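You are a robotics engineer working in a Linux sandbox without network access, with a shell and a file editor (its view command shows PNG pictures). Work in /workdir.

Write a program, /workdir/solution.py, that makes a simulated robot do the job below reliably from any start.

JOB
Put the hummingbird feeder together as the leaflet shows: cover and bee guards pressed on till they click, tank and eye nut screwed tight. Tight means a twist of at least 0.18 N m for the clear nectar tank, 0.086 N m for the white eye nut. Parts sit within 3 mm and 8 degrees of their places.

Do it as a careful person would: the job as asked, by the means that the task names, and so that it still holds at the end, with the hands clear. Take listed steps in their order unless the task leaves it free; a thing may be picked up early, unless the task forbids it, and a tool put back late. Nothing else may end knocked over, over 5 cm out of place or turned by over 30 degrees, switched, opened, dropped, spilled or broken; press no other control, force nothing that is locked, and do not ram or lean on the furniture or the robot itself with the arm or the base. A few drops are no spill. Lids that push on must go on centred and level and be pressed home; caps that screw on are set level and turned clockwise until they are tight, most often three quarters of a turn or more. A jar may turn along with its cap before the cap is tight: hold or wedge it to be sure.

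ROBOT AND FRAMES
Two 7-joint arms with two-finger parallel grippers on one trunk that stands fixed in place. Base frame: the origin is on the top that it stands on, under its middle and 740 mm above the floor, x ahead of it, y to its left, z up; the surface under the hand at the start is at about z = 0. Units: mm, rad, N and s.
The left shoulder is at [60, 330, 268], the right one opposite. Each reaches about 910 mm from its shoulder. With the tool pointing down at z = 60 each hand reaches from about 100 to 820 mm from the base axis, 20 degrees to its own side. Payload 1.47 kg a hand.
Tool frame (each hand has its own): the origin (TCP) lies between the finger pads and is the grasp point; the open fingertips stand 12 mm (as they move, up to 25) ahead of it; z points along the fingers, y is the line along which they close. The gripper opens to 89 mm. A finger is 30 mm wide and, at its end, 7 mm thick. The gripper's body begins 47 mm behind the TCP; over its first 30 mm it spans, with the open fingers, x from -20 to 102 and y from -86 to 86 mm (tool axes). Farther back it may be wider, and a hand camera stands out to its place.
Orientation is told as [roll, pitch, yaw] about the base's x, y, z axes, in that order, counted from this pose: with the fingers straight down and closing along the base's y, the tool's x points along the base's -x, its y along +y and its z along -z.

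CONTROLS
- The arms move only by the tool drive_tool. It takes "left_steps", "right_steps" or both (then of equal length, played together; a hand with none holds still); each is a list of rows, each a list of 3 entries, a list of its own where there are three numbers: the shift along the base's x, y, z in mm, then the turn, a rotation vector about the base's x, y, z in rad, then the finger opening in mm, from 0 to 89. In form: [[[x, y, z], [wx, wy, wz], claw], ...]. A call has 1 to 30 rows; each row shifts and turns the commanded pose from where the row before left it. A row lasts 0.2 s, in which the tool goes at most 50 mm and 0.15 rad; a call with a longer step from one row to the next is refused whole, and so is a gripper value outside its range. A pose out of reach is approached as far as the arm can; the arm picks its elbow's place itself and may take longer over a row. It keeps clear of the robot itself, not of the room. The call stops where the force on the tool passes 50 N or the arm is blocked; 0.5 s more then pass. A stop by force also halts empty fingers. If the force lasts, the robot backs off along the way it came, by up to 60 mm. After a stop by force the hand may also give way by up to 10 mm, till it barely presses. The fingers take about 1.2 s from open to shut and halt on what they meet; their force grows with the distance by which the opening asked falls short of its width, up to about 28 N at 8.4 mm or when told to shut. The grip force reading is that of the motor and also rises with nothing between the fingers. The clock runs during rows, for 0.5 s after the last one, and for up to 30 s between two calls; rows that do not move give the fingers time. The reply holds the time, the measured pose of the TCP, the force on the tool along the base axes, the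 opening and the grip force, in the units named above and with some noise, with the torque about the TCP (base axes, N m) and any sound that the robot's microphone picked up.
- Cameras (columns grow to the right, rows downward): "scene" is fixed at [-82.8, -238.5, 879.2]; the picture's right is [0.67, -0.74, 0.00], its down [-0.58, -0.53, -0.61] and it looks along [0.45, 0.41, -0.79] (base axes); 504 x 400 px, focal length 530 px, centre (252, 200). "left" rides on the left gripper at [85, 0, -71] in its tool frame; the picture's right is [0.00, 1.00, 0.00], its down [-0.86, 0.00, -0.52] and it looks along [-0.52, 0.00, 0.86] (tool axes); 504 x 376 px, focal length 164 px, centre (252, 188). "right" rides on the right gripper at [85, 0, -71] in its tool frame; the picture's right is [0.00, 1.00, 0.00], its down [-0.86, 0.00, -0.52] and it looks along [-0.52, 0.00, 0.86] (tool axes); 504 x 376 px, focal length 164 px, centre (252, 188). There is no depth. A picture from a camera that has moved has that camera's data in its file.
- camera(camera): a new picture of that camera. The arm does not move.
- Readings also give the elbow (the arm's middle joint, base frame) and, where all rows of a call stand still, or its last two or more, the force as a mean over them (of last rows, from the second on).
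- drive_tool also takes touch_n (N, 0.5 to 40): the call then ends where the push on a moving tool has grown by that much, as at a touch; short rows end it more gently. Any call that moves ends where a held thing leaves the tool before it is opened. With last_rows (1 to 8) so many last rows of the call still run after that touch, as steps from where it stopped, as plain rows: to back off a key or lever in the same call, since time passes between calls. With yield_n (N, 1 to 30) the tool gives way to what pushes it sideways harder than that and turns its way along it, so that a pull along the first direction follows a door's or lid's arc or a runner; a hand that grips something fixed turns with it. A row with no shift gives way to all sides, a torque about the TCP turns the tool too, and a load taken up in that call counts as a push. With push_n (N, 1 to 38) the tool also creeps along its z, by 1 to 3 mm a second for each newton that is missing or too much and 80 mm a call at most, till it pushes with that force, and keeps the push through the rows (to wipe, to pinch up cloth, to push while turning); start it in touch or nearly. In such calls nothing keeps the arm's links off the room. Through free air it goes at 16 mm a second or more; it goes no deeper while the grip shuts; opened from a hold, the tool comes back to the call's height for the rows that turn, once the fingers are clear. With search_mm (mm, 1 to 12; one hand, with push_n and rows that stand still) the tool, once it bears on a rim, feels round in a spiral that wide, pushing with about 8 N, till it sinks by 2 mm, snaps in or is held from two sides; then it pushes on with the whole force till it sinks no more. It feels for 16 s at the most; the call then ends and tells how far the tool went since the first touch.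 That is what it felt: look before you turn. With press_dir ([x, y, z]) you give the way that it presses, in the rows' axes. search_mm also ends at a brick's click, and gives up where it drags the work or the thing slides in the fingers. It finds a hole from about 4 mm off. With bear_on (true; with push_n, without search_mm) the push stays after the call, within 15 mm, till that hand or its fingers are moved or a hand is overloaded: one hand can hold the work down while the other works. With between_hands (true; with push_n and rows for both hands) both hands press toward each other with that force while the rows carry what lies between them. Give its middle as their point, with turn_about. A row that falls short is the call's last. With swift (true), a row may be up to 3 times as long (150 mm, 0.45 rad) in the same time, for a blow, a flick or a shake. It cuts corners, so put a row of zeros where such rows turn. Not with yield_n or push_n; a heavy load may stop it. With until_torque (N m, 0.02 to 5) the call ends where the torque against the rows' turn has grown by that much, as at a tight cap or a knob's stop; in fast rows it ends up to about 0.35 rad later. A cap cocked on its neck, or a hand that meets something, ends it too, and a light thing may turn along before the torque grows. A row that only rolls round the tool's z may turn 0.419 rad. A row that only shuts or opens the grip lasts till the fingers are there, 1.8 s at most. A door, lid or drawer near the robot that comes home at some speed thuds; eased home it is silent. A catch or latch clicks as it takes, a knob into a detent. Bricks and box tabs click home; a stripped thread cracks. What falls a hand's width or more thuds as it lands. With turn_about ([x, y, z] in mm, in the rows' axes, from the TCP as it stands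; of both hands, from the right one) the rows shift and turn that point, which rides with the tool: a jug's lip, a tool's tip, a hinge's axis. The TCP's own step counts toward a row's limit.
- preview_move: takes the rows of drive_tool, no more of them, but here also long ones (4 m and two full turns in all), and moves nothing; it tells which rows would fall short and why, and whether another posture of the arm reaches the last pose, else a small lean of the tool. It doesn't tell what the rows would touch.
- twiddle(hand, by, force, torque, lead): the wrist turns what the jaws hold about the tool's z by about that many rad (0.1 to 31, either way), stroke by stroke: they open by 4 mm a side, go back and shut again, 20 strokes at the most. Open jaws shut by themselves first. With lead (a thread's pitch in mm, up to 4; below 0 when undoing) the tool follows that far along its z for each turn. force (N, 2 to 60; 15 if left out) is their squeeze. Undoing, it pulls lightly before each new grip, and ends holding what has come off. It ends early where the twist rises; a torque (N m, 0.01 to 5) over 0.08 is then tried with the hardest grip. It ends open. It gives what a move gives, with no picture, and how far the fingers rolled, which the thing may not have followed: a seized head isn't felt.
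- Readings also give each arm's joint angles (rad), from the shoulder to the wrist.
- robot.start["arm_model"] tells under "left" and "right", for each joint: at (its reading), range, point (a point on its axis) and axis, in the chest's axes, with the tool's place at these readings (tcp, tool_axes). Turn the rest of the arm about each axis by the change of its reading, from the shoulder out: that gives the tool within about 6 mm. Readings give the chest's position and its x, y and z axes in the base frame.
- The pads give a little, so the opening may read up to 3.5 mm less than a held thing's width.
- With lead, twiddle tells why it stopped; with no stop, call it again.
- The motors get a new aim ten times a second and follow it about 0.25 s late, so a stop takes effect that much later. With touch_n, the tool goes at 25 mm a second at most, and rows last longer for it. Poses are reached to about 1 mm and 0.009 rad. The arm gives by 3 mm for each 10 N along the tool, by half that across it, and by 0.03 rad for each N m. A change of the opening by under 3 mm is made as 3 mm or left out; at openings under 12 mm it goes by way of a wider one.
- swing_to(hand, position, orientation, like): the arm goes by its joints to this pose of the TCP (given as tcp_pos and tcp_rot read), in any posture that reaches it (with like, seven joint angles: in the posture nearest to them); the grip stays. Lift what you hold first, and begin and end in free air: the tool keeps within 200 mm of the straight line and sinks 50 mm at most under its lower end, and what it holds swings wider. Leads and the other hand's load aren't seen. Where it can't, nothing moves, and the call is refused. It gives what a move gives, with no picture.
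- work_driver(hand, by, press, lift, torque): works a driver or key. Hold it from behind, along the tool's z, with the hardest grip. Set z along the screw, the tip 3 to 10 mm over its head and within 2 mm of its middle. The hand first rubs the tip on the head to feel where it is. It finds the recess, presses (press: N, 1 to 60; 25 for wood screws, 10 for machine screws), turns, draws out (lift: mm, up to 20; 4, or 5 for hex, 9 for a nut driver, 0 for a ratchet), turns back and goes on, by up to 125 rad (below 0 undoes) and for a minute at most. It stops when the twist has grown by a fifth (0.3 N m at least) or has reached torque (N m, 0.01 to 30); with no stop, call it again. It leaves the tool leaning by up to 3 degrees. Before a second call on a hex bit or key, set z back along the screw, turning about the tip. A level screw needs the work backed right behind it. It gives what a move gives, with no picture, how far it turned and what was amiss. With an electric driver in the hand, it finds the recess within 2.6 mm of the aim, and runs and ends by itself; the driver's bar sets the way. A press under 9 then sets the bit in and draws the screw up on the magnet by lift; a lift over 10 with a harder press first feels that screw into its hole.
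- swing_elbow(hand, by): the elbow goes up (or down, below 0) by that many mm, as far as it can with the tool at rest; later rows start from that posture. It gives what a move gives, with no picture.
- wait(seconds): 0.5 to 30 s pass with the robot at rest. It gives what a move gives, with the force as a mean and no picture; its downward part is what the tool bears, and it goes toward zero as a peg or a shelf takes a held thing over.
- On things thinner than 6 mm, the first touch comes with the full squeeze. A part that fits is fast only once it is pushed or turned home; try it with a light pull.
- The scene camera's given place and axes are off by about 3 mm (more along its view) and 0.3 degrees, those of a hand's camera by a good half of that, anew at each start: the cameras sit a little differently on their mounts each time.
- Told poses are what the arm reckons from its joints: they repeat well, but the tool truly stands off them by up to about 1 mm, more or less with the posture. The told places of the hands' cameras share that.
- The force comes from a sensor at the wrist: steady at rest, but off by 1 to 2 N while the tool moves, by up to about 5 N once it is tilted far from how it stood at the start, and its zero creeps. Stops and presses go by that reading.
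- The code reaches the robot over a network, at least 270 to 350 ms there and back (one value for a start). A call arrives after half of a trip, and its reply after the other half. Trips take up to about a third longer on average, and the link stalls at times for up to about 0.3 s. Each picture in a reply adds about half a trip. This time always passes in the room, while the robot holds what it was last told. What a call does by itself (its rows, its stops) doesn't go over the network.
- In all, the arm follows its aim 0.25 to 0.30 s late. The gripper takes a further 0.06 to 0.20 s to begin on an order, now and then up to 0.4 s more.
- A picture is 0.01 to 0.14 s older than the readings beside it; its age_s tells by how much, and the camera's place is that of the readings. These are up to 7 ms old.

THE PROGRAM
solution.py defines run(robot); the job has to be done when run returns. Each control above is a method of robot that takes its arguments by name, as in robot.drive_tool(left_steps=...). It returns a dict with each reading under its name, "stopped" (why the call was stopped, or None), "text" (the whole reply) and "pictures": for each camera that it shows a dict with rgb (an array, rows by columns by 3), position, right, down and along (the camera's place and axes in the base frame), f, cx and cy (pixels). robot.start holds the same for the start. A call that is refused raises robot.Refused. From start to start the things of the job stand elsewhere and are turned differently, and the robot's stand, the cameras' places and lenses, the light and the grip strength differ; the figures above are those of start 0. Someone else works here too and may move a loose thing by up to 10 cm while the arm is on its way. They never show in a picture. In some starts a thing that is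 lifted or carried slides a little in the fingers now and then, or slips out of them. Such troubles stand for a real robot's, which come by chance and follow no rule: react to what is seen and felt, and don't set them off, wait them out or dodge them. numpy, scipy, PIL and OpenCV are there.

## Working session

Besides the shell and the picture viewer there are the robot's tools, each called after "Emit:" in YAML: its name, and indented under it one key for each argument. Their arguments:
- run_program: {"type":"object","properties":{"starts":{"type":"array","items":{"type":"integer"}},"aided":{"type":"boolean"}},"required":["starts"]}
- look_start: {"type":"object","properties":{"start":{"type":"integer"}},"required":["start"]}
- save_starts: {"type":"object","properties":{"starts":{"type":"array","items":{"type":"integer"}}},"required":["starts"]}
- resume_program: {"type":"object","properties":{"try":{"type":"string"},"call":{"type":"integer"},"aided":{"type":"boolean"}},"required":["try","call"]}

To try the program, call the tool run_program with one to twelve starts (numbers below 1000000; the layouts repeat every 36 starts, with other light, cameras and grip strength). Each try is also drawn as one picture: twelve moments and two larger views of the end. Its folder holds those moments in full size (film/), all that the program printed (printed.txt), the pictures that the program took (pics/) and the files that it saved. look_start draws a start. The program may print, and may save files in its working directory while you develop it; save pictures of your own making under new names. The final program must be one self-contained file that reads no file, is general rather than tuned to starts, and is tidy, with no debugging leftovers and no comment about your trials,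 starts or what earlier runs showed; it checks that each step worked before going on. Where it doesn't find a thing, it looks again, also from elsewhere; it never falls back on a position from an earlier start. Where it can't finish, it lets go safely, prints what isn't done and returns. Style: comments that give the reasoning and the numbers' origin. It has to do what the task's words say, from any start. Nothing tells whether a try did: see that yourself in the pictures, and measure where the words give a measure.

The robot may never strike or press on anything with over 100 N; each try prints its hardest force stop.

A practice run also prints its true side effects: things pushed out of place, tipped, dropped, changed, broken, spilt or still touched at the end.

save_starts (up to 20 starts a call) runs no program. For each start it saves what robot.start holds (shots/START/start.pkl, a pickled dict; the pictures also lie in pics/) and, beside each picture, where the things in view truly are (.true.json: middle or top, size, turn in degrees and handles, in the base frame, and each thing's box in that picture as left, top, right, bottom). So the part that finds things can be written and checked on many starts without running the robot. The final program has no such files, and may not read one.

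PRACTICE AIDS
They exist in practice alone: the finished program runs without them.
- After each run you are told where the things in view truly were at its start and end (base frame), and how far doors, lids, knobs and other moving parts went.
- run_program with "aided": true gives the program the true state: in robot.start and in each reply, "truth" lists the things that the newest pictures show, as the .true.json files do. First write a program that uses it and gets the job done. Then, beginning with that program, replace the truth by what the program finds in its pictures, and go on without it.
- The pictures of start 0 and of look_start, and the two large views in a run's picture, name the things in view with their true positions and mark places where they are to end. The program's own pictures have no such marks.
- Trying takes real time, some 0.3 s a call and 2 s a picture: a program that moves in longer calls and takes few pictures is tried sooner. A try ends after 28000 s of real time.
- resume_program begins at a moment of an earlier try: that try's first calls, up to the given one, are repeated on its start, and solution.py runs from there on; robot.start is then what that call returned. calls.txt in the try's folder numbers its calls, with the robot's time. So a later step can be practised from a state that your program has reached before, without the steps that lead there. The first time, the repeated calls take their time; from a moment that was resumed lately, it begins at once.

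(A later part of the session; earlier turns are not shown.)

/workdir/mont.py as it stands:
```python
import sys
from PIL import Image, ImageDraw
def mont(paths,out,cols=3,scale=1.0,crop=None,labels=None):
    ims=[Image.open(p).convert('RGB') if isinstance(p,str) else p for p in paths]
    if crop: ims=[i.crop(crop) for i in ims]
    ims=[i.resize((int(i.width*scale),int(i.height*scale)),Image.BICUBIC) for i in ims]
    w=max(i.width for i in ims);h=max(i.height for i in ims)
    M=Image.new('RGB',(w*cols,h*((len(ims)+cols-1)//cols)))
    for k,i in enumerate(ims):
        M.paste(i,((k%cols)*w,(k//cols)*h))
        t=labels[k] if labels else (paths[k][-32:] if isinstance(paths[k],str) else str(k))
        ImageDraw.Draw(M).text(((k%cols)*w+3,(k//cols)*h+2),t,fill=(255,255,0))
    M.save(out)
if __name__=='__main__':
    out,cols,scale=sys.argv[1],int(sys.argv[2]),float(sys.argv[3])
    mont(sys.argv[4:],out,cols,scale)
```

View /workdir/v/a.png

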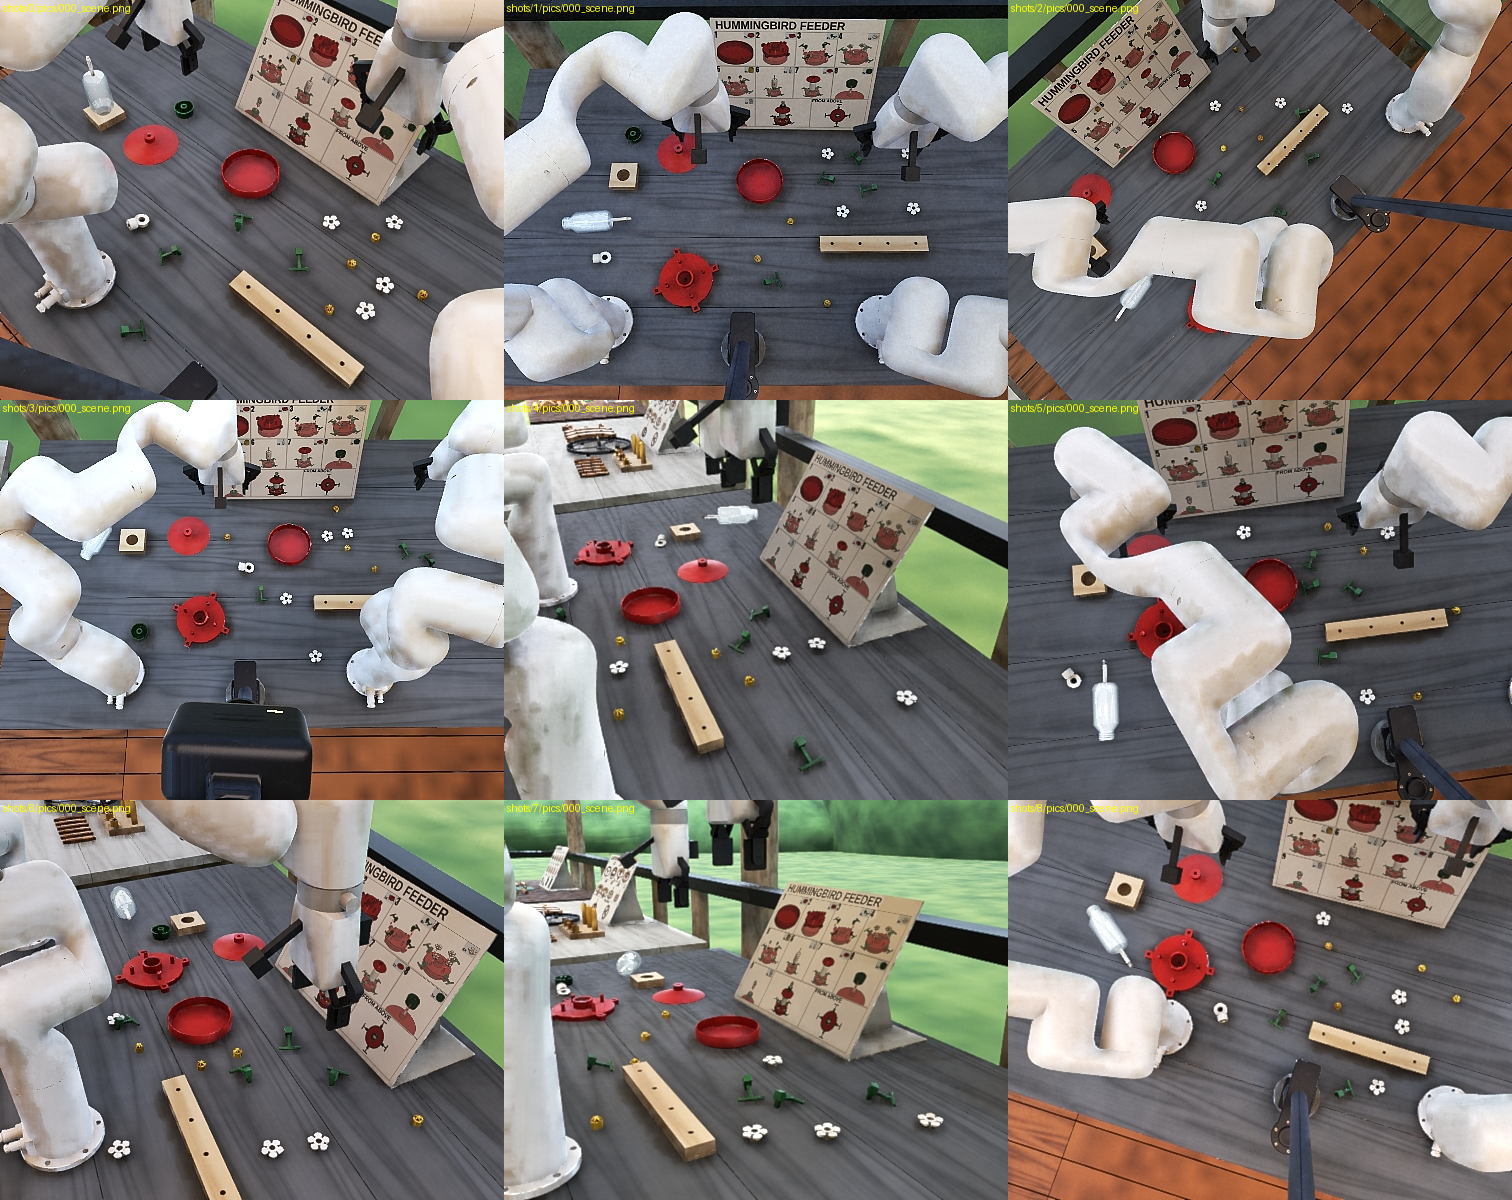

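View /workdir/v/b.png

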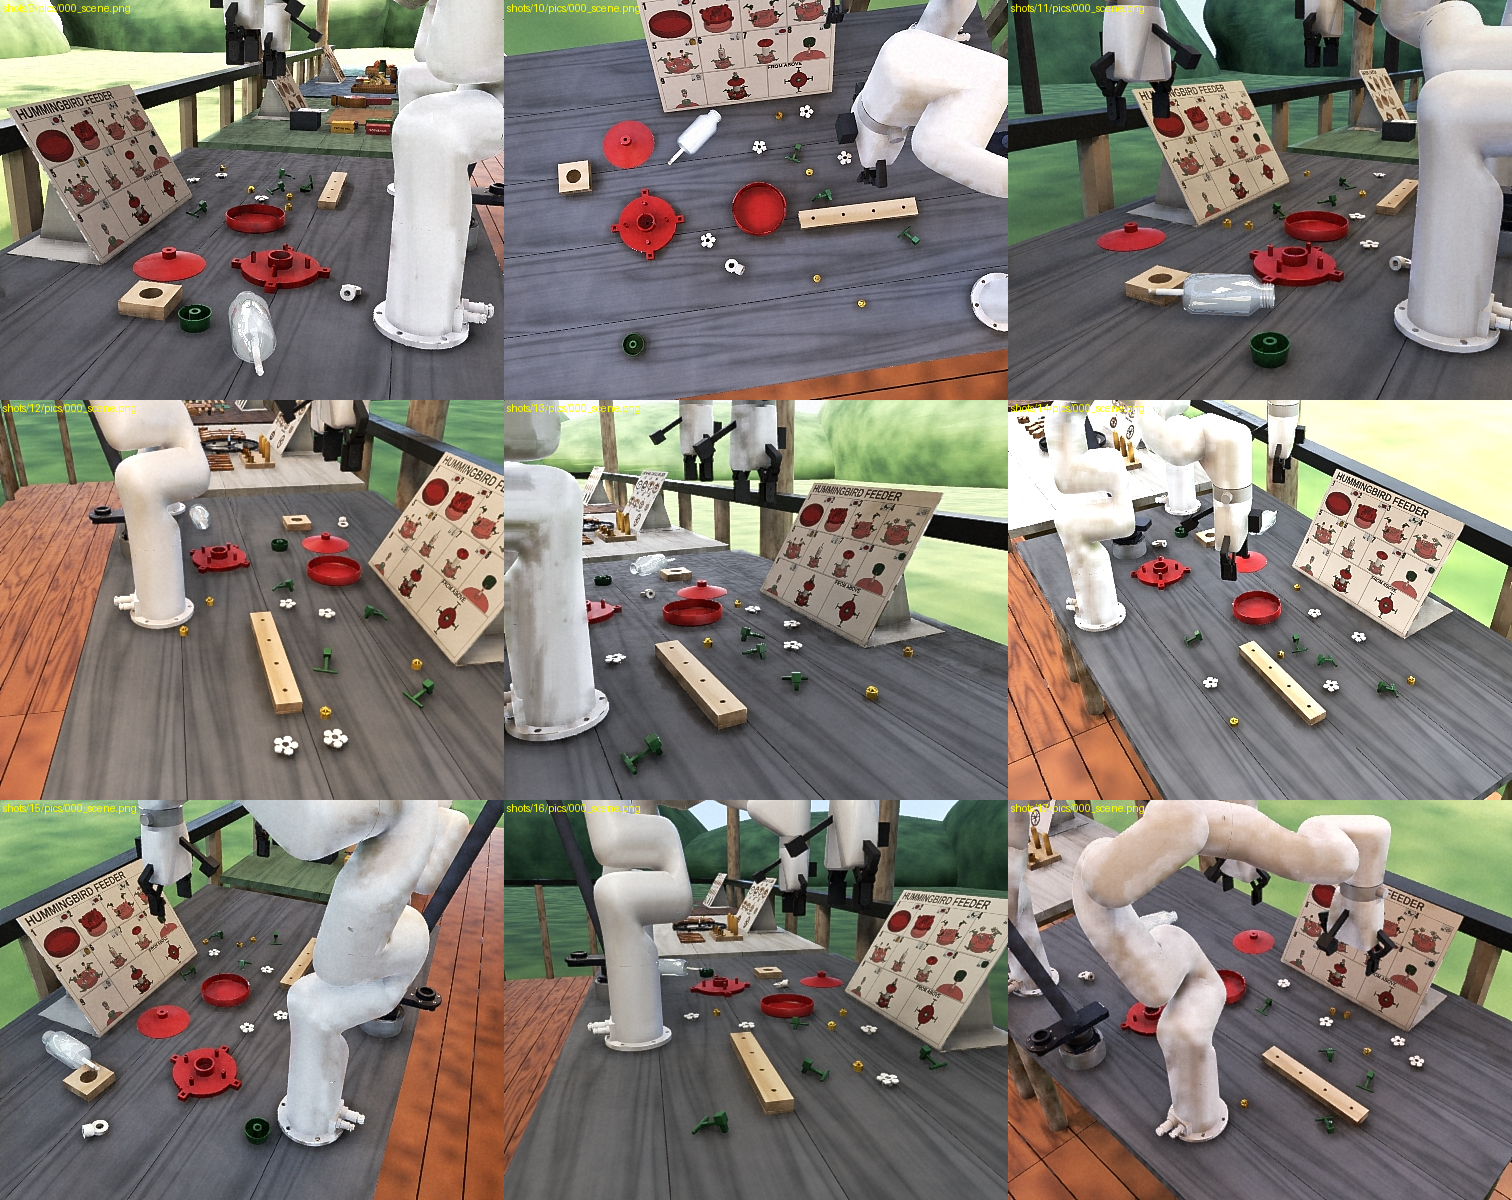

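```bash
cd /workdir; python3 - <<'E'
import json,pickle
for s in range(40):
    seen={}
    for c in ('scene','left','right'):
        for t in json.load(open(f'shots/{s}/pics/000_{c}.true.json'))['things']:
            seen[(t['name'],tuple(t['centre']))]=t
    d=pickle.load(open(f'shots/{s}/start.pkl','rb'))
    print(s,'L',[int(x) for x in d['left_tcp_pos']],'R',[int(x) for x in d['right_tcp_pos']],'sh',d['arm_model']['left']['point'][0],d['chest position'], 'f',d['pictures']['left']['f'],d['pictures']['right']['f'],d['pictures']['scene']['f'],d['pictures']['scene']['position'])
    names={}
    for (n,c),t in seen.items(): names.setdefault(n,[]).append((int(c[0]),int(c[1]),int(t['yaw']),t['tilt']))
    if s<12:
      for n in sorted(names): print('    ',n,names[n])
    else: print('    ',{n.split()[-1]:(len(v) if len(v)>1 else v[0][:2]) for n,v in names.items()})
E
```

```text
0 L [377, 376, 307] R [462, -18, 332] sh [60.0, 330.0, 0.0] [-0.2, -0.1, 268.0] f 164.2 164.2 530.3 [ -82.8 -238.5  879.2]
     feeder basin [(456, 264, -98, 0)]
     feeder cover [(178, 534, 60, 0)]
     green ant moat [(497, 514, 164, 0)]
     green perch [(55, 174, -32, 21), (206, 243, 144, 21), (362, 53, -136, 21), (352, 195, 27, 21)]
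     red rain hat [(375, 494, -174, 0)]
     white feeder flower [(473, 60, 11, 0), (557, -33, 31, 0), (427, -98, 12, 0), (362, -103, -8, 0)]
     yellow bee guard [(503, -26, -118, 0), (423, -26, 19, 0), (319, -52, 162, 0), (457, -160, 108, 0)]
1 L [386, 65, 343] R [358, -292, 331] sh [60.0, 330.0, 0.0] [0.0, 0.2, 268.0] f 164.2 164.2 441.1 [ -38.7  -30.3 1096.4]
     feeder basin [(425, -39, 80, 0)]
     feeder cover [(163, 144, 111, 0)]
     green ant moat [(565, 312, -40, 0)]
     green perch [(432, -220, 65, 21), (158, -67, -73, 21), (401, -329, 97, 21), (492, -301, 33, 21)]
     red rain hat [(515, 182, 154, 0)]
     white feeder flower [(338, -255, -161, 0), (507, -226, -95, 0), (347, -439, 104, 0), (507, -443, -23, 0)]
     yellow bee guard [(548, -334, -168, 0), (105, -201, 16, 0), (215, -32, -149, 0), (313, -118, -125, 0)]
2 L [378, 516, 333] R [503, -23, 246] sh [60.0, 330.0, 0.0] [-0.1, -0.1, 267.9] f 164.2 164.2 404.6 [  92.  277. 1200.]
     feeder basin [(477, 253, 166, 0)]
     feeder cover [(75, 499, 82, 0)]
     green ant moat [(392, 716, 44, 0)]
     green perch [(332, 218, 92, 21), (171, -29, 57, 21), (288, -106, -130, 69), (125, 159, 21, 21)]
     red rain hat [(568, 516, 93, 0)]
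     white feeder flower [(305, 310, 127, 0), (495, 62, -56, 0), (358, -82, 66, 0), (201, -212, 70, 0)]
     yellow bee guard [(383, 139, 171, 0), (325, 39, -37, 0), (432, 14, 54, 0), (578, -111, -19, 0)]
3 L [460, 49, 259] R [465, -459, 268] sh [60.0, 330.0, 0.0] [0.2, 0.2, 268.0] f 164.2 164.2 433.6 [-113.2   -9.6 1149.5]
     clear nectar tank [(459, 419, -111, 90)]
     feeder basin [(427, -126, 81, 0)]
     feeder cover [(206, 122, -26, 0)]
     green ant moat [(170, 284, -76, 0)]
     green perch [(281, -43, -175, 21), (411, -458, -145, 21), (380, -524, 23, 21)]
     red rain hat [(462, 167, -20, 0)]
     white feeder flower [(457, -237, 92, 0), (464, -298, 167, 0), (265, -113, 10, 0), (103, -185, 75, 0)]
     yellow bee guard [(353, -368, 161, 0), (454, 53, 86, 0), (547, -270, 123, 0), (418, -294, -10, 0)]
4 L [453, 241, 252] R [378, -101, 339] sh [60.0, 330.0, 0.0] [-0.0, -0.1, 268.0] f 164.2 164.2 493.6 [ 111.2 -755.   562.6]
     feeder basin [(259, 166, 105, 0)]
     feeder cover [(209, 486, 110, 0)]
     green ant moat [(651, 358, -54, 0)]
     green perch [(69, 196, -149, 21), (464, 47, 151, 21), (371, -324, -81, 21), (390, -34, -155, 21)]
     red rain hat [(418, 296, 0, 0)]
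     white feeder flower [(160, -19, 1, 0), (581, -287, -107, 0), (444, -93, 171, 0), (521, -93, 59, 0)]
     yellow bee guard [(360, -143, -5, 0), (175, 66, 177, 0), (333, -45, -122, 0), (138, -136, -172, 0)]
5 L [446, 459, 269] R [390, 33, 308] sh [60.0, 330.0, 0.0] [0.0, 0.1, 267.9] f 164.2 164.2 503.3 [ 107.5  277.  1123. ]
     feeder basin [(372, 220, 176, 0)]
     feeder cover [(299, 466, -88, 0)]
     green ant moat [(166, 426, 138, 0)]
     green perch [(340, 31, 41, 21), (423, 116, 151, 21), (199, 114, 85, 21), (361, 126, 102, 21)]
     red rain hat [(472, 488, 11, 0)]
     white feeder flower [(573, -141, 134, 0), (468, -69, 91, 0), (101, 42, -109, 0), (509, 264, 88, 0)]
     yellow bee guard [(430, -7, 98, 0), (498, 66, 80, 0), (263, -190, 68, 0), (88, -67, 25, 0)]
6 L [389, 41, 328] R [429, -444, 242] sh [60.0, 330.0, 0.0] [0.1, -0.1, 268.1] f 164.2 164.2 549.5 [ 118.5 -959.4  686.7]
     feeder basin [(344, -151, -99, 0)]
     feeder cover [(306, 60, -86, 0)]
     green ant moat [(366, 207, 89, 0)]
     green perch [(370, -316, 95, 21), (480, -267, -110, 21), (209, -97, 25, 20), (512, -383, 42, 21)]
     red rain hat [(522, 87, -69, 0)]
     white feeder flower [(346, -481, 179, 0), (195, -82, -70, 4), (137, -392, 27, 0), (417, -498, -150, 0)]
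     yellow bee guard [(307, -267, 122, 0), (217, -178, -83, 0), (379, -261, 1, 0), (584, -520, 124, 0)]
7 L [437, 150, 242] R [384, -257, 344] sh [60.0, 330.0, 0.0] [-0.0, -0.1, 268.1] f 164.2 164.2 549.5 [  31.5 -952.6  384.6]
     feeder basin [(456, -62, 121, 0)]
     feeder cover [(248, 231, 106, 0)]
     green ant moat [(252, 479, 66, 0)]
     green perch [(206, -88, -10, 21), (541, -402, -34, 21), (412, -344, 14, 21), (379, -293, -106, 21)]
     red rain hat [(471, 236, -101, 0)]
     white feeder flower [(330, -402, 44, 0), (550, -490, 114, 0), (467, -214, 88, 0), (413, -446, -164, 0)]
     yellow bee guard [(392, 105, -159, 0), (314, 3, -173, 0), (156, -274, 176, 0), (260, -110, 64, 0)]
8 L [350, 302, 332] R [482, -98, 344] sh [60.0, 330.0, 0.0] [0.1, 0.1, 268.1] f 164.2 164.2 476.9 [   7.5   84.4 1090.3]
     clear nectar tank [(219, 511, 145, 90)]
     feeder basin [(306, 157, -96, 0)]
     feeder cover [(212, 345, -88, 0)]
     green perch [(255, 26, -19, 21), (309, -48, -123, 21), (158, 85, 163, 21), (41, -98, -53, 21)]
     red rain hat [(425, 375, -92, 0)]
     white feeder flower [(413, 56, 158, 0), (285, -165, -110, 0), (72, -169, -104, 0), (219, -187, -178, 0)]
     yellow bee guard [(222, -34, -33, 0), (366, -197, 154, 0), (320, -291, 8, 0), (353, 24, -129, 0)]
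9 L [386, 63, 342] R [395, -239, 292] sh [60.0, 330.0, 0.0] [-0.1, 0.1, 268.0] f 164.2 164.2 549.5 [ 113.  1029.9  387.3]
     clear nectar tank [(266, 452, 23, 90)]
     feeder basin [(381, -9, 180, 0)]
     feeder cover [(282, 208, -90, 0)]
     green ant moat [(358, 410, -78, 0)]
     green perch [(388, -244, 33, 21), (393, -385, -147, 21), (518, -39, 59, 21), (313, -274, -111, 90)]
     red rain hat [(470, 236, -107, 0)]
     white feeder flower [(406, -160, 109, 0), (616, -275, -130, 0), (562, -337, 102, 0)]
     yellow bee guard [(584, -418, -70, 0), (450, -230, -86, 0), (333, -117, -148, 0), (345, -195, 175, 0)]
10 L [387, 55, 339] R [375, -269, 310] sh [60.0, 330.0, 0.0] [0.0, 0.1, 267.9] f 164.2 164.2 469.5 [ 597.5  312.4 1064.5]
     feeder basin [(556, 48, -11, 0)]
     feeder cover [(815, 45, 180, 0)]
     green ant moat [(865, 306, -7, 0)]
     green perch [(210, -85, -40, 21), (448, -80, 58, 21), (224, 163, -58, 21), (405, 40, 13, 90)]
     red rain hat [(846, -161, 162, 0)]
     white feeder flower [(682, 103, -108, 0), (406, -180, 102, 0), (334, -49, -159, 0), (532, -106, -134, 0)]
     yellow bee guard [(473, -182, 126, 0), (451, 223, -36, 0), (425, -25, -127, 0), (364, 291, -42, 0)]
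11 L [519, 355, 247] R [389, -47, 319] sh [60.0, 330.0, 0.0] [0.0, 0.1, 268.1] f 164.2 164.2 503.9 [ -6.5 947.9 333.8]
     feeder basin [(340, 78, 8, 0)]
     feeder cover [(303, 258, -96, 0)]
     green ant moat [(224, 498, -110, 0)]
     green perch [(444, 22, 160, 21), (402, -275, 157, 21), (200, -434, -129, 21), (383, -109, -34, 21)]
     red rain hat [(626, 281, -3, 0)]
     white feeder flower [(292, -29, -79, 0), (221, 116, -138, 0), (167, -328, -83, 0), (355, -423, -78, 0)]
     yellow bee guard [(508, 133, -85, 0), (464, 124, -90, 0), (337, -209, 133, 0), (542, -348, 33, 0)]
12 L [459, -44, 248] R [365, -454, 328] sh [60.0, 330.0, 0.0] [0.1, -0.0, 267.9] f 164.2 164.2 492.8 [  119.3 -1208.4   498.4]
     {'basin': (452, -209), 'perch': 4, 'flower': 4, 'hat': (484, -24), 'moat': (358, -36), 'cover': (196, -88), 'guard': 4}
13 L [443, 133, 285] R [428, -176, 256] sh [60.0, 330.0, 0.0] [0.1, -0.1, 268.0] f 164.2 164.2 482.9 [  25.6 -951.3  321.8]
     {'basin': (358, -29), 'perch': 4, 'flower': 4, 'hat': (448, 147), 'moat': (245, 348), 'cover': (151, 91), 'guard': 4}
14 L [462, 6, 291] R [435, -397, 246] sh [60.0, 330.0, 0.0] [0.0, 0.2, 268.1] f 164.2 164.2 549.5 [  688.4 -1353.2   830. ]
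     {'basin': (444, -225), 'perch': 4, 'flower': 4, 'hat': (360, 13), 'moat': (120, 136), 'cover': (138, -103), 'guard': 4}
15 L [427, 178, 304] R [356, -163, 326] sh [60.0, 330.0, 0.0] [-0.2, -0.1, 267.9] f 164.2 164.2 442.3 [-59.8 855.1 661.6]
     {'basin': (388, 42), 'perch': 4, 'flower': 4, 'hat': (469, 205), 'moat': (135, 406), 'cover': (295, 313), 'guard': 4}
16 L [459, -50, 216] R [411, -490, 271] sh [60.0, 330.0, 0.0] [0.1, 0.1, 268.1] f 164.2 164.2 455.1 [   94.4 -1185.2   323.8]
     {'basin': (395, -219), 'perch': 4, 'flower': 4, 'hat': (571, 15), 'moat': (257, 172), 'cover': (274, 5), 'guard': 4}
17 L [456, -77, 272] R [398, -439, 286] sh [60.0, 330.0, 0.0] [-0.1, -0.0, 267.9] f 164.2 164.2 549.5 [-373.1 -909.7  930.5]
     {'basin': (385, -65), 'perch': 4, 'flower': 4, 'hat': (607, 31), 'moat': (321, 145), 'cover': (190, -18), 'guard': 4}
18 L [341, 371, 346] R [461, 23, 279] sh [60.0, 330.0, 0.0] [-0.2, 0.1, 268.0] f 164.2 164.2 549.5 [-228.   220.6 1440.5]
     {'basin': (374, 131), 'perch': 4, 'flower': 4, 'hat': (477, 385), 'moat': (468, 639), 'cover': (265, 333), 'guard': 4}
19 L [418, 380, 281] R [462, -9, 277] sh [60.0, 330.0, 0.0] [-0.1, 0.1, 267.9] f 164.2 164.2 397.8 [-126.   -24.3 1160.7]
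     {'basin': (275, 128), 'perch': 4, 'flower': 4, 'hat': (467, 349), 'moat': (243, 339), 'cover': (83, 550), 'guard': 3, 'tank': (302, 490)}
20 L [405, 347, 293] R [461, 28, 339] sh [60.0, 330.0, 0.0] [0.2, 0.0, 268.1] f 164.2 164.2 504.8 [  40.7  268.8 1132.6]
     {'basin': (252, 176), 'perch': 4, 'flower': 4, 'hat': (580, 403), 'moat': (344, 609), 'cover': (353, 378), 'guard': 4}
21 L [411, 211, 319] R [456, -77, 260] sh [60.0, 330.0, 0.0] [-0.1, 0.1, 268.0] f 164.2 164.2 363.1 [ -37.2  -90.6 1150.4]
     {'basin': (343, 140), 'perch': 4, 'flower': 4, 'hat': (521, 365), 'moat': (577, 485), 'cover': (164, 508), 'guard': 3, 'tank': (341, 530)}
22 L [356, 159, 339] R [430, -169, 258] sh [60.0, 330.0, 0.0] [0.0, -0.0, 268.1] f 164.2 164.2 510.7 [-114.6  157.4 1120. ]
     {'basin': (230, 10), 'perch': 3, 'flower': 4, 'hat': (449, 231), 'moat': (411, 511), 'cover': (255, 201), 'guard': 3, 'tank': (192, 499), 'nut': (12, 100)}
23 L [443, 132, 238] R [411, -211, 288] sh [60.0, 330.0, 0.0] [-0.1, 0.1, 267.7] f 164.2 164.2 214.7 [-98.5  10.  787.5]
     {'basin': (373, -108), 'perch': 4, 'flower': 4, 'hat': (451, 263), 'cover': (275, 230), 'guard': 3, 'tank': (305, 479), 'nut': (124, 181)}
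24 L [523, 345, 261] R [383, -79, 342] sh [60.0, 330.0, 0.0] [-0.1, 0.1, 268.0] f 164.2 164.2 404.9 [ 46.5 907.9 734.7]
     {'basin': (344, 88), 'perch': 4, 'flower': 4, 'hat': (497, 289), 'moat': (347, 420), 'cover': (236, 274), 'guard': 4}
25 L [483, 92, 320] R [425, -323, 254] sh [60.0, 330.0, 0.0] [-0.0, -0.1, 268.0] f 164.2 164.2 501.9 [ 103.8  165.5 1063. ]
     {'basin': (377, -97), 'perch': 4, 'flower': 4, 'hat': (487, 240), 'moat': (227, 361), 'cover': (304, 187), 'guard': 4}
26 L [379, 101, 329] R [374, -272, 346] sh [60.0, 330.0, 0.0] [-0.1, -0.2, 268.0] f 164.2 164.2 523.0 [  24.7 -914.2  418.9]
     {'basin': (459, -57), 'perch': 4, 'flower': 4, 'hat': (375, 176), 'moat': (520, 241), 'cover': (158, 125), 'guard': 4}
27 L [436, 154, 282] R [371, -122, 328] sh [60.0, 330.0, 0.0] [-0.1, 0.0, 267.9] f 164.2 164.2 549.5 [-288.5 1635.9  540.2]
     {'basin': (176, 35), 'perch': 4, 'flower': 3, 'hat': (484, 260), 'moat': (148, 489), 'cover': (303, 249), 'guard': 4, 'tank': (625, 395)}
28 L [387, 437, 314] R [386, 64, 313] sh [60.0, 330.0, 0.0] [-0.0, -0.0, 268.0] f 164.2 164.2 462.9 [  89.7  277.2 1214.6]
     {'basin': (370, 316), 'perch': 4, 'flower': 4, 'hat': (511, 488), 'moat': (283, 463), 'cover': (80, 486), 'guard': 4}
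29 L [368, 131, 336] R [415, -204, 245] sh [60.0, 330.0, 0.0] [-0.0, -0.0, 268.1] f 164.2 164.2 515.4 [ -44.2 -126.9 1141.3]
     {'basin': (186, 30), 'perch': 4, 'flower': 4, 'hat': (541, 314), 'moat': (351, 508), 'cover': (305, 241), 'guard': 4}
30 L [407, 394, 333] R [456, -77, 243] sh [60.0, 330.0, 0.0] [0.0, -0.2, 267.8] f 164.2 164.2 549.5 [ -69.7  110.4 1495.5]
     {'basin': (303, 208), 'perch': 4, 'flower': 4, 'hat': (465, 465), 'moat': (292, 666), 'cover': (88, 541), 'guard': 4}
31 L [537, 14, 300] R [398, -508, 292] sh [60.0, 330.0, 0.0] [0.1, -0.0, 267.9] f 164.2 164.2 495.2 [  64.7   26.8 1156.8]
     {'basin': (360, -149), 'perch': 4, 'flower': 4, 'hat': (454, 37), 'moat': (339, 187), 'cover': (159, 62), 'guard': 4}
32 L [386, 254, 331] R [381, -88, 309] sh [60.0, 330.0, 0.0] [0.0, -0.0, 267.9] f 164.2 164.2 521.9 [ -79.4  206.7 1109.6]
     {'basin': (441, 187), 'perch': 4, 'flower': 4, 'hat': (465, 394), 'cover': (277, 449), 'guard': 4, 'tank': (288, 244)}
33 L [447, 115, 263] R [385, -255, 346] sh [60.0, 330.0, 0.0] [-0.0, 0.2, 268.0] f 164.2 164.2 499.5 [ 122.8  -18.8 1123.8]
     {'basin': (351, -62), 'perch': 4, 'flower': 4, 'hat': (411, 157), 'moat': (172, 245), 'cover': (163, 100), 'guard': 4}
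34 L [384, 74, 333] R [376, -268, 346] sh [60.0, 330.0, 0.0] [0.2, -0.0, 267.9] f 164.2 164.2 508.0 [ -81.7  -34.5 1100.5]
     {'basin': (345, -72), 'perch': 4, 'flower': 3, 'hat': (384, 168), 'moat': (238, 299), 'cover': (162, 105), 'guard': 4, 'tank': (569, 309)}
35 L [394, 378, 272] R [388, -46, 277] sh [60.0, 330.0, 0.0] [0.1, 0.1, 268.0] f 164.2 164.2 549.5 [-253.6  153.9 1472.1]
     {'basin': (361, 113), 'perch': 4, 'flower': 4, 'hat': (389, 302), 'moat': (556, 601), 'cover': (119, 526), 'guard': 3, 'tank': (333, 531)}
36 L [459, 424, 244] R [462, -22, 298] sh [60.0, 330.0, 0.0] [0.0, -0.1, 268.0] f 164.2 164.2 500.4 [  99.2   79.4 1077.6]
     {'basin': (456, 264), 'perch': 4, 'flower': 4, 'hat': (375, 494), 'moat': (497, 514), 'cover': (178, 534), 'guard': 4}
37 L [491, 63, 264] R [388, -252, 321] sh [60.0, 330.0, 0.0] [0.1, 0.1, 268.0] f 164.2 164.2 543.1 [  44.8 -920.2  398.5]
     {'basin': (425, -39), 'perch': 4, 'flower': 4, 'hat': (515, 182), 'moat': (565, 312), 'cover': (163, 144), 'guard': 3, 'tank': (309, 376)}
38 L [389, 445, 302] R [461, 31, 330] sh [60.0, 330.0, 0.0] [0.0, 0.1, 268.0] f 164.2 164.2 514.9 [ -67.7   30.6 1503. ]
     {'basin': (477, 253), 'perch': 4, 'flower': 4, 'hat': (568, 516), 'moat': (391, 716), 'cover': (74, 499), 'guard': 4}
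39 L [386, 64, 324] R [417, -411, 264] sh [60.0, 330.0, 0.0] [-0.0, -0.0, 267.9] f 164.2 164.2 408.5 [  96.8  225.7 1163.2]
     {'basin': (427, -126), 'perch': 3, 'flower': 4, 'hat': (462, 166), 'moat': (170, 284), 'cover': (206, 122), 'guard': 4, 'tank': (459, 419)}
```

```bash
cd /workdir; python3 mont.py v/a.png 3 1 $(for i in 18 19 20 21 22 23 24 25 26; do echo shots/$i/pics/000_scene.png; done)
python3 mont.py v/b.png 3 1 $(for i in 27 28 29 30 31 32 33 34 35; do echo shots/$i/pics/000_scene.png; done)
python3 mont.py v/c.png 3 1 shots/10/pics/000_{scene,left,right}.png shots/14/pics/000_{scene,left,right}.png
grep -h -A8 -E '"(clear nectar tank|white eye nut)"' shots/23/pics/000_scene.true.json | head -30; python3 - <<'E'
import json
for s in (22,23,32,8):
  for t in json.load(open(f'/workdir/shots/{s}/pics/000_scene.true.json'))['things']:
    if 'tank' in t['name'] or 'nut' in t['name']: print(s,t)
E
```

```text
{"time_s": 0.0, "things": [{"name": "feeder basin", "centre": [373.0, -108.0, 12.0], "size": [124.0, 124.0, 24.0], "yaw": 84.0, "tilt": 0, "foot_top_z": [0.0, 24.0], "box": [283, 174, 313, 202]}, {"name": "green perch", "centre": [437.0, 58.0, 8.0], "size": [42.0, 40.0, 26.0], "yaw": 88.0, "tilt": 21, "foot_top_z": [-12.0, 27.0], "box": [255, 166, 265, 174]}, {"name": "white feeder flower", "centre": [525.0, 109.0, 6.0], "size": [32.0, 33.0, 11.0], "yaw": 108.0, "tilt": 0, "foot_top_z": [0.0, 11.0], "box": [249, 150, 256, 156]}, {"name": "green perch", "centre": [370.0, -255.0, 8.0], "size": [42.0, 40.0, 26.0], "yaw": -149.0, "tilt": 21, "foot_top_z": [-12.0, 27.0], "box": [330, 188, 340, 200]}, {"name": "white feeder flower", "centre": [207.0, 81.0, 6.0], "size": [32.0, 33.0, 11.0], "yaw": 8.0, "tilt": 0, "foot_top_z": [0.0, 11.0], "box": [242, 214, 251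, 222]}, {"name": "green perch", "centre": [197.0, -306.0, 8.0], "size": [42.0, 40.0, 26.0], "yaw": -44.0, "tilt": 21, "foot_top_z": [-12.0, 27.0], "box": [343, 229, 354, 240]}, {"name": "white feeder flower", "centre": [393.0, -311.0, 6.0], "size": [32.0, 33.0, 11.0], "yaw": 88.0, "tilt": 0, "foot_top_z": [0.0, 11.0], "box": [343, 187, 351, 194]}, {"name": "green perch", "centre": [153.0, -15.0, 8.0], "size": [42.0, 40.0, 26.0], "yaw": 116.0, "tilt": 21, "foot_top_z": [-12.0, 27.0], "box": [262, 231, 274, 242]}, {"name": "white feeder flower", "centre": [298.0, -401.0, 6.0], "size": [32.0, 33.0, 11.0], "yaw": 11.0, "tilt": 0, "foot_top_z": [0.0, 11.0], "box": [367, 211, 376, 219]}, {"name": "red rain hat", "centre": [451.0, 263.0, 15.0], "size": [124.0, 124.0, 30.0], "yaw": -99.0, "tilt": 0, "foot_top_z": [0.0, 30.0], "box": [202, 152, 230, 174]}, {"name": "feeder cover", "centre": [275.0, 230.0, 16.0], "size": [166.0, 166.0, 31.0], "yaw": -90.0, "tilt": 0, "foot_top_z": [0.0, 31.0], "box": [193, 180, 234, 217]}, {"name": "yellow bee guard", "centre": [473.0, -142.0, 8.0], "size": [16.0, 16.0, 16.0], "yaw": 90.0, "tilt": 0, "foot_top_z": [0.0, 16.0]}, {"name": "yellow bee guard", "centre": [516.0, -294.0, 8.0], "size": [16.0, 16.0, 16.0], "yaw": 141.0, "tilt": 0, "foot_top_z": [0.0, 16.0]}, {"name": "yellow bee guard", "centre": [313.0, -274.0, 8.0], "size": [16.0, 16.0, 16.0], "yaw": 170.0, "tilt": 0, "foot_top_z": [0.0, 16.0]}, {"name": "clear nectar tank", "centre": [305.0, 479.0, 27.0], "size": [54.0, 54.0, 169.0], "yaw": 40.0, "tilt": 90, "foot_top_z": [-6.0, 59.0], "box": [136, 170, 177, 190]}, {"name": "white eye nut", "centre": [124.0, 181.0, 9.0], "size": [29.0, 22.0, 42.0], "yaw": 99.0, "tilt": 103, "foot_top_z": [-7.0, 24.0], "box": [213, 229, 220, 241]}]}
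22 {'name': 'clear nectar tank', 'centre': [192.0, 499.0, 27.0], 'size': [54.0, 54.0, 169.0], 'yaw': 114.0, 'tilt': 90, 'foot_top_z': [-6.0, 59.0], 'box': [36, 256, 79, 306]}
22 {'name': 'white eye nut', 'centre': [12.0, 100.0, 9.0], 'size': [29.0, 22.0, 42.0], 'yaw': 13.0, 'tilt': 103, 'foot_top_z': [-7.0, 24.0], 'box': [251, 317, 272, 335]}
23 {'name': 'clear nectar tank', 'centre': [305.0, 479.0, 27.0], 'size': [54.0, 54.0, 169.0], 'yaw': 40.0, 'tilt': 90, 'foot_top_z': [-6.0, 59.0], 'box': [136, 170, 177, 190]}
23 {'name': 'white eye nut', 'centre': [124.0, 181.0, 9.0], 'size': [29.0, 22.0, 42.0], 'yaw': 99.0, 'tilt': 103, 'foot_top_z': [-7.0, 24.0], 'box': [213, 229, 220, 241]}
32 {'name': 'clear nectar tank', 'centre': [288.0, 244.0, 27.0], 'size': [54.0, 54.0, 169.0], 'yaw': -4.0, 'tilt': 90, 'foot_top_z': [-6.0, 59.0], 'box': [174, 198, 252, 223]}
8 {'name': 'clear nectar tank', 'centre': [219.0, 511.0, 27.0], 'size': [54.0, 54.0, 169.0], 'yaw': 145.0, 'tilt': 90, 'foot_top_z': [-6.0, 59.0], 'box': [78, 105, 125, 167]}
```

View /workdir/v/a.png

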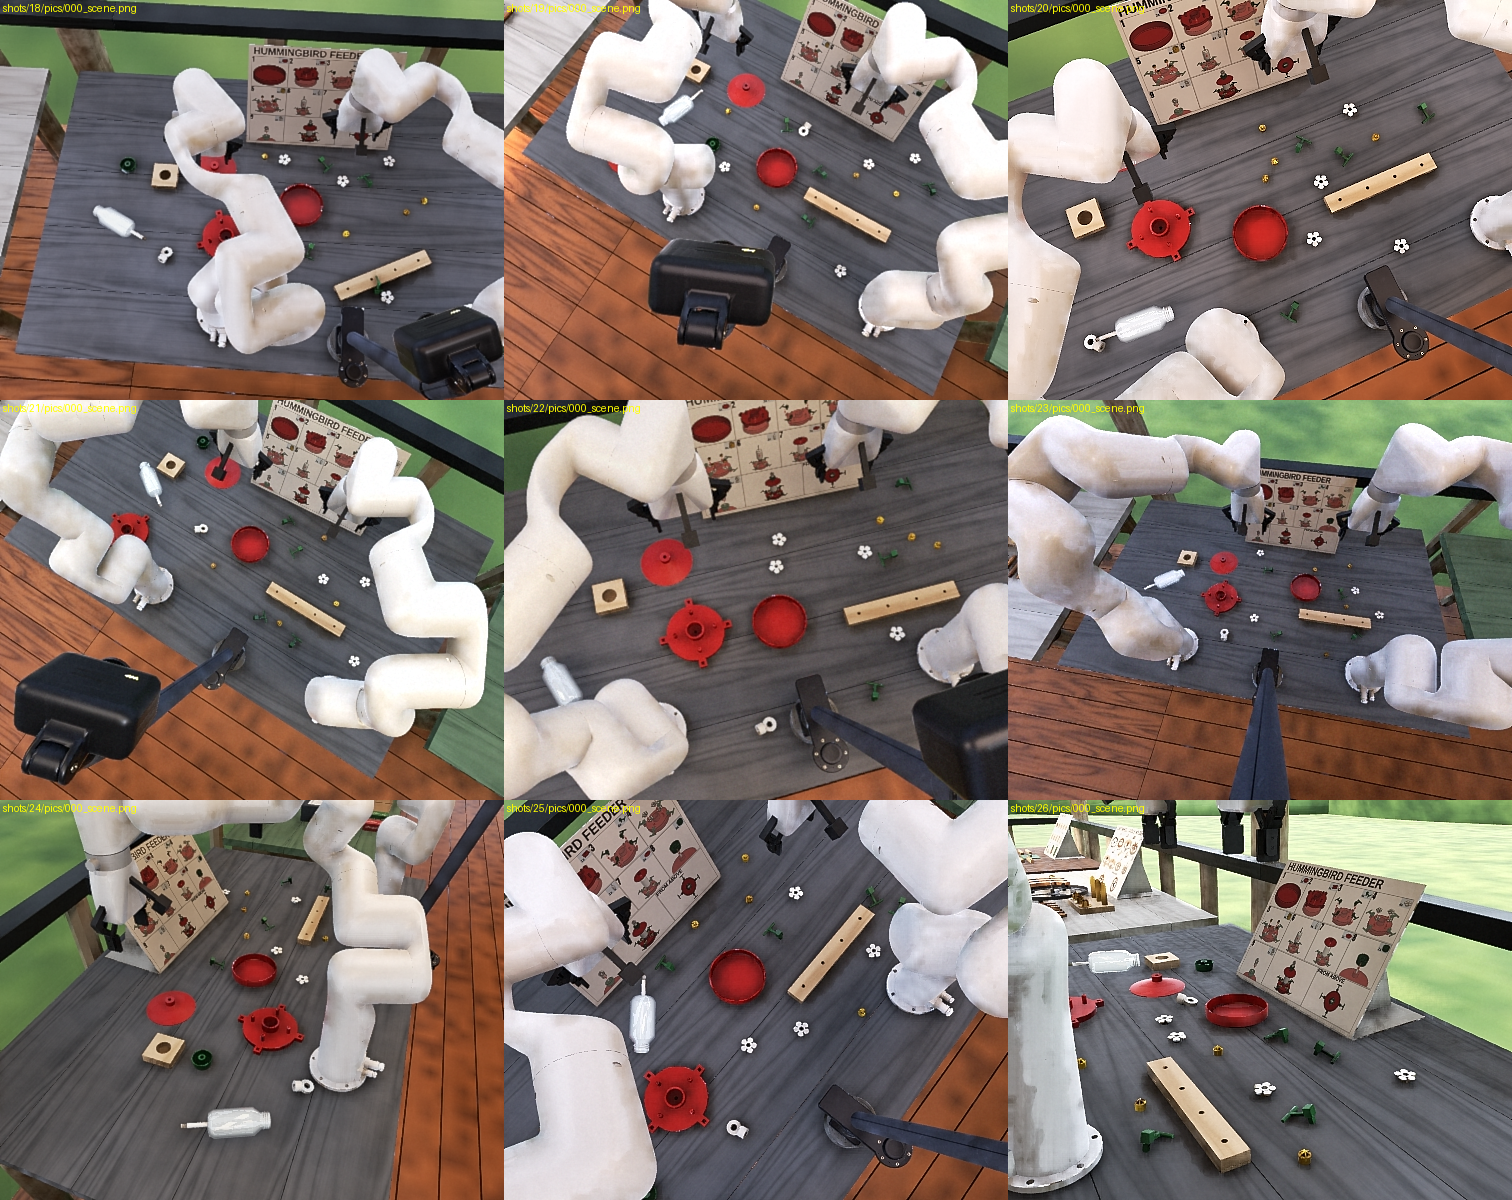

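View /workdir/v/b.png

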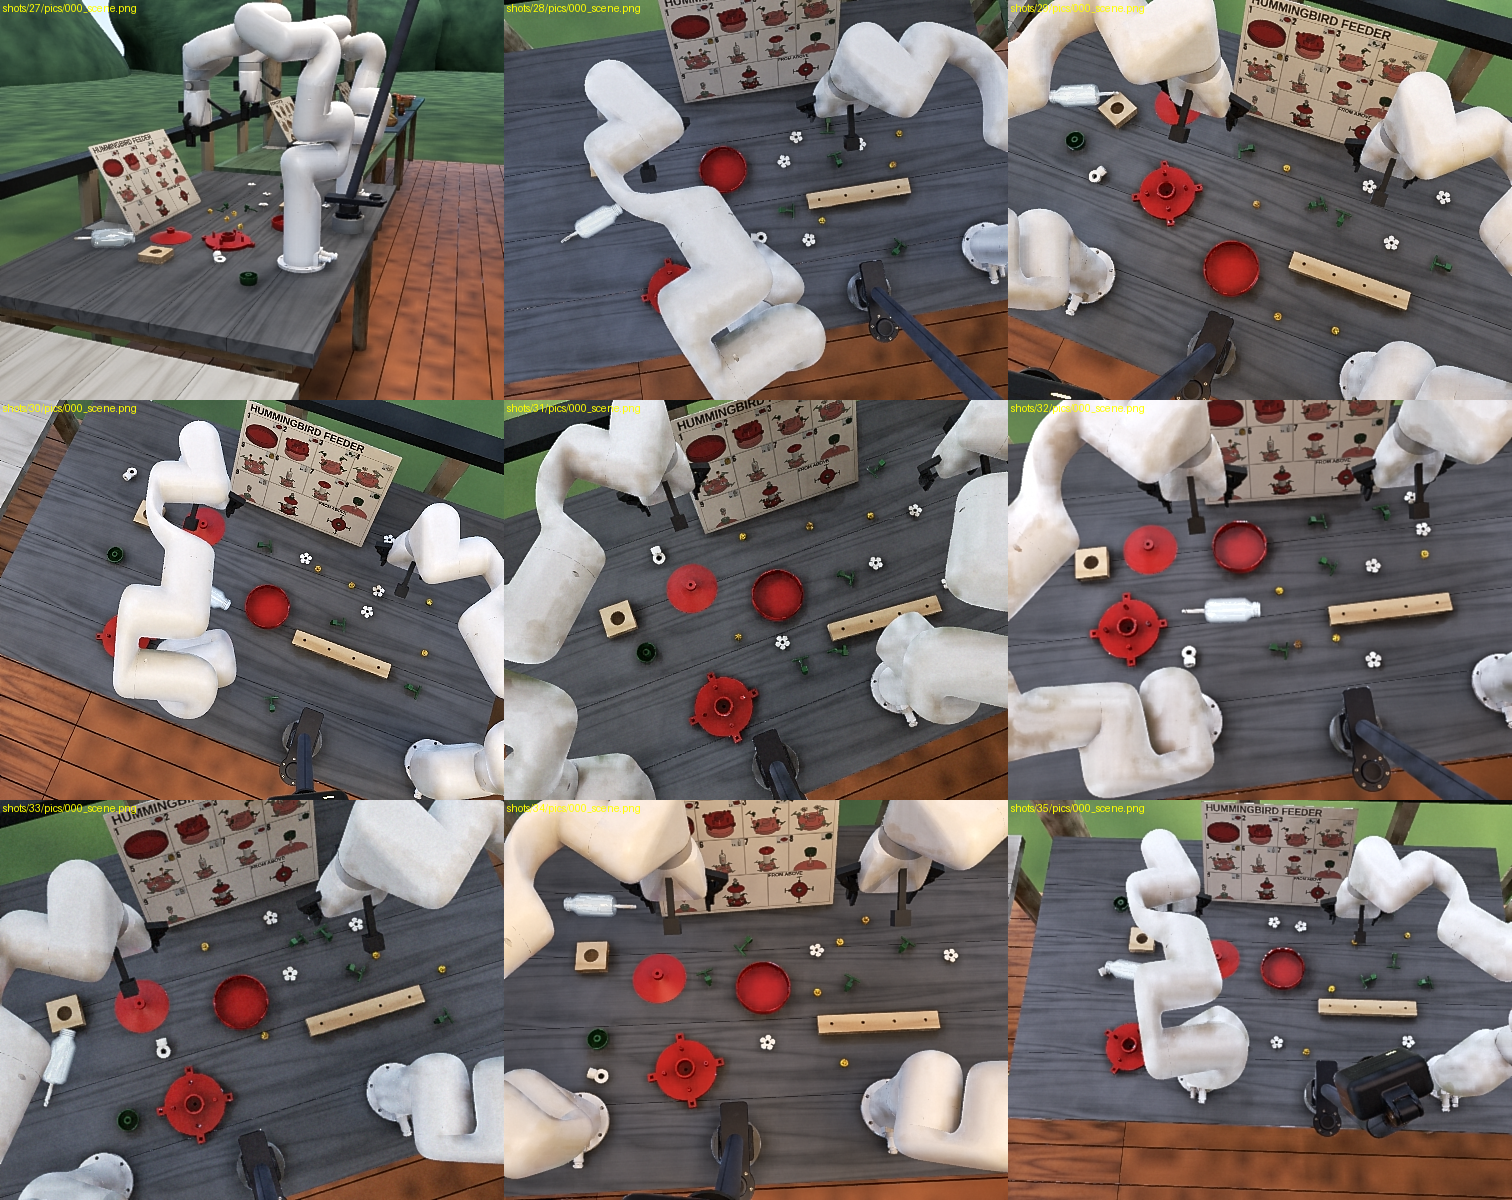

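View /workdir/v/c.png

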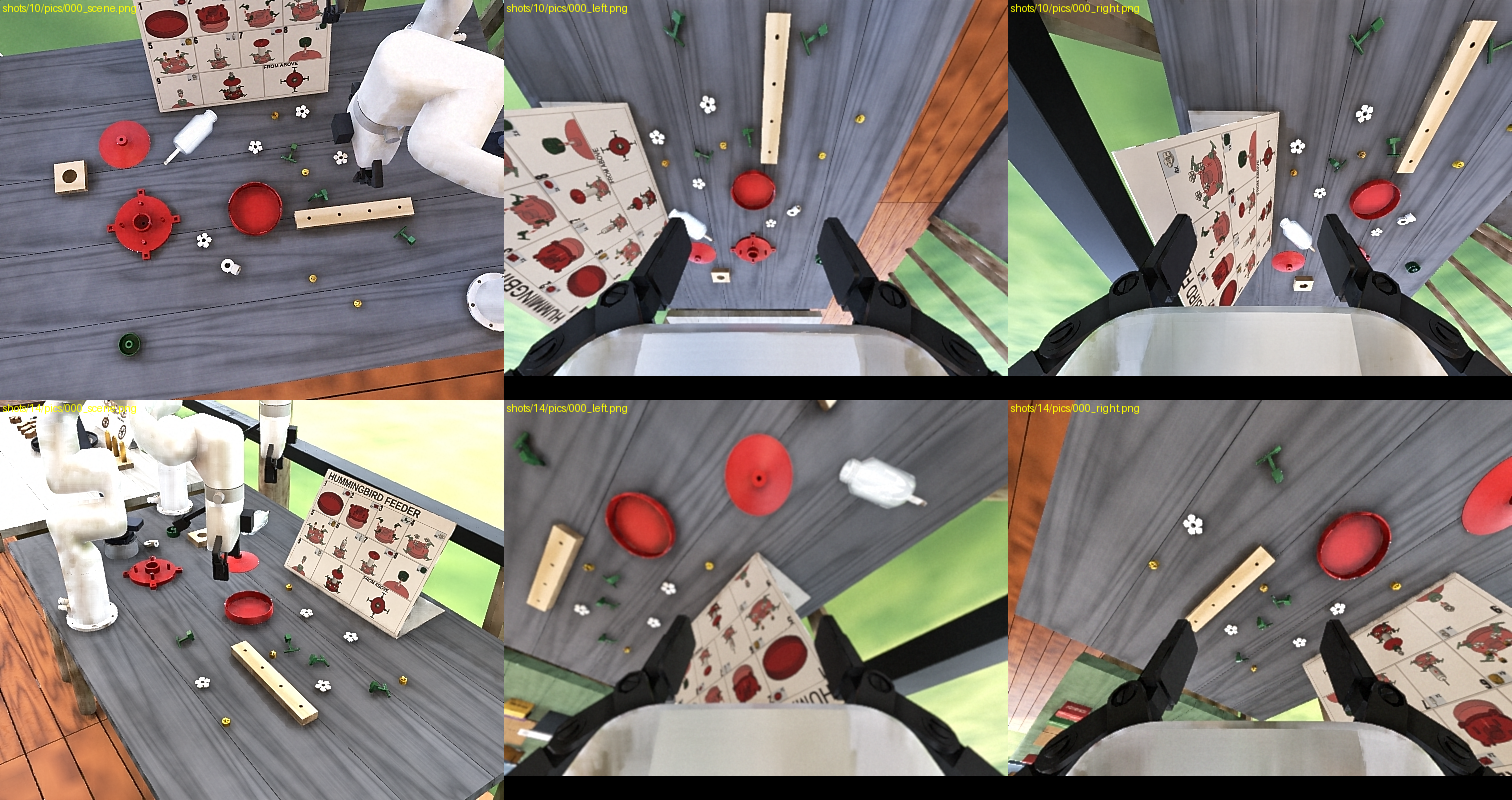

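```bash
cd /workdir; mkdir -p dev; cat > dev/base0.py <<'E'
import numpy as np, math, cv2, pickle, time
from scipy.spatial.transform import Rotation as Rot
R0 = np.diag([-1.0, 1.0, -1.0])
def rpy2R(r): return Rot.from_euler('xyz', r).as_matrix() @ R0
def R2rpy(R): return Rot.from_matrix(R @ R0).as_euler('xyz')
def Rz(a): return Rot.from_rotvec([0,0,a]).as_matrix()
def Ry(a): return Rot.from_rotvec([0,a,0]).as_matrix()
def Rx(a): return Rot.from_rotvec([a,0,0]).as_matrix()
def down(yaw): return Rz(yaw) @ R0
def ray(pic,u,v):
    d=np.array(pic['along'])+(u-pic['cx'])/pic['f']*np.array(pic['right'])+(v-pic['cy'])/pic['f']*np.array(pic['down']); return d/np.linalg.norm(d)
def onz(pic,u,v,z=0):
    d=ray(pic,u,v); p=np.array(pic['position']); return p+d*(z-p[2])/d[2]
def proj(pic,P):
    q=np.asarray(P,float)-pic['position']; w=q@pic['along']
    return np.stack([pic['cx']+pic['f']*(q@pic['right'])/w, pic['cy']+pic['f']*(q@pic['down'])/w],-1)
class B:
    def __init__(s,robot):
        s.r=robot; s.last=robot.start; s.op={h:robot.start[h+'_opening'] for h in('left','right')}; s.shots=[]
    def pos(s,h): return np.array(s.last[h+'_tcp_pos'],float)
    def R(s,h): return rpy2R(s.last[h+'_tcp_rot'])
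    def call(s,name,**k):
        s.last=getattr(s.r,name)(**k); return s.last
    def go(s,h,p=None,R=None,op=None,step=45,**k):
        p0,Ra=s.pos(h),s.R(h)
        p=p0 if p is None else np.array(p,float); R=Ra if R is None else R
        if op is not None: s.op[h]=op
        w=Rot.from_matrix(R@Ra.T).as_rotvec(); d=p-p0
        n=max(1,math.ceil(np.linalg.norm(d)/step),math.ceil(np.linalg.norm(w)/0.14))
        rows=[[list(map(float,d/n)),list(map(float,w/n)),float(s.op[h])] for _ in range(n)]
        for i in range(0,n,30):
            r=s.call('drive_tool',**{h+'_steps':rows[i:i+30]},**k)
            if r['stopped']: print('stopped',r['stopped']); break
        return r
    def shot(s,h,tag=''):
        r=s.r.camera(camera=h); p=r['pictures'][h]; p=dict(p); p['tag']=tag; p['tcp']=s.pos(h) if h!='scene' else None; p['R']=s.R(h) if h!='scene' else None; p['truth']=r.get('truth'); s.shots.append(p); return p
    def save(s): pickle.dump(s.shots,open('shots.pkl','wb'))
E
python3 - <<'E'
import sys; sys.path.insert(0,'dev')
from base0 import *
d=pickle.load(open('shots/0/start.pkl','rb'))
P=d['pictures']
print(onz(P['right'],264,174),onz(P['right'],431,176))
def tri(obs):
    A=np.zeros((3,3));b=np.zeros(3)
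    for pic,u,v in obs:
        r=ray(pic,u,v);M=np.eye(3)-np.outer(r,r);A+=M;b+=M@pic['position']
    return np.linalg.solve(A,b)
print(onz(P['scene'],235,104),onz(P['scene'],382,206))
print(tri([(P['right'],493,313),(P['left'],276,320)]))
E
```

```text
[ 5.75118258e+02  1.39384633e+01 -5.68434189e-14] [581.05425879 472.61919606   0.        ]
[613.80399828 453.05024925   0.        ] [592.87706855  11.47249098   0.        ]
[726.17199647 428.73418514 241.82345861]
```

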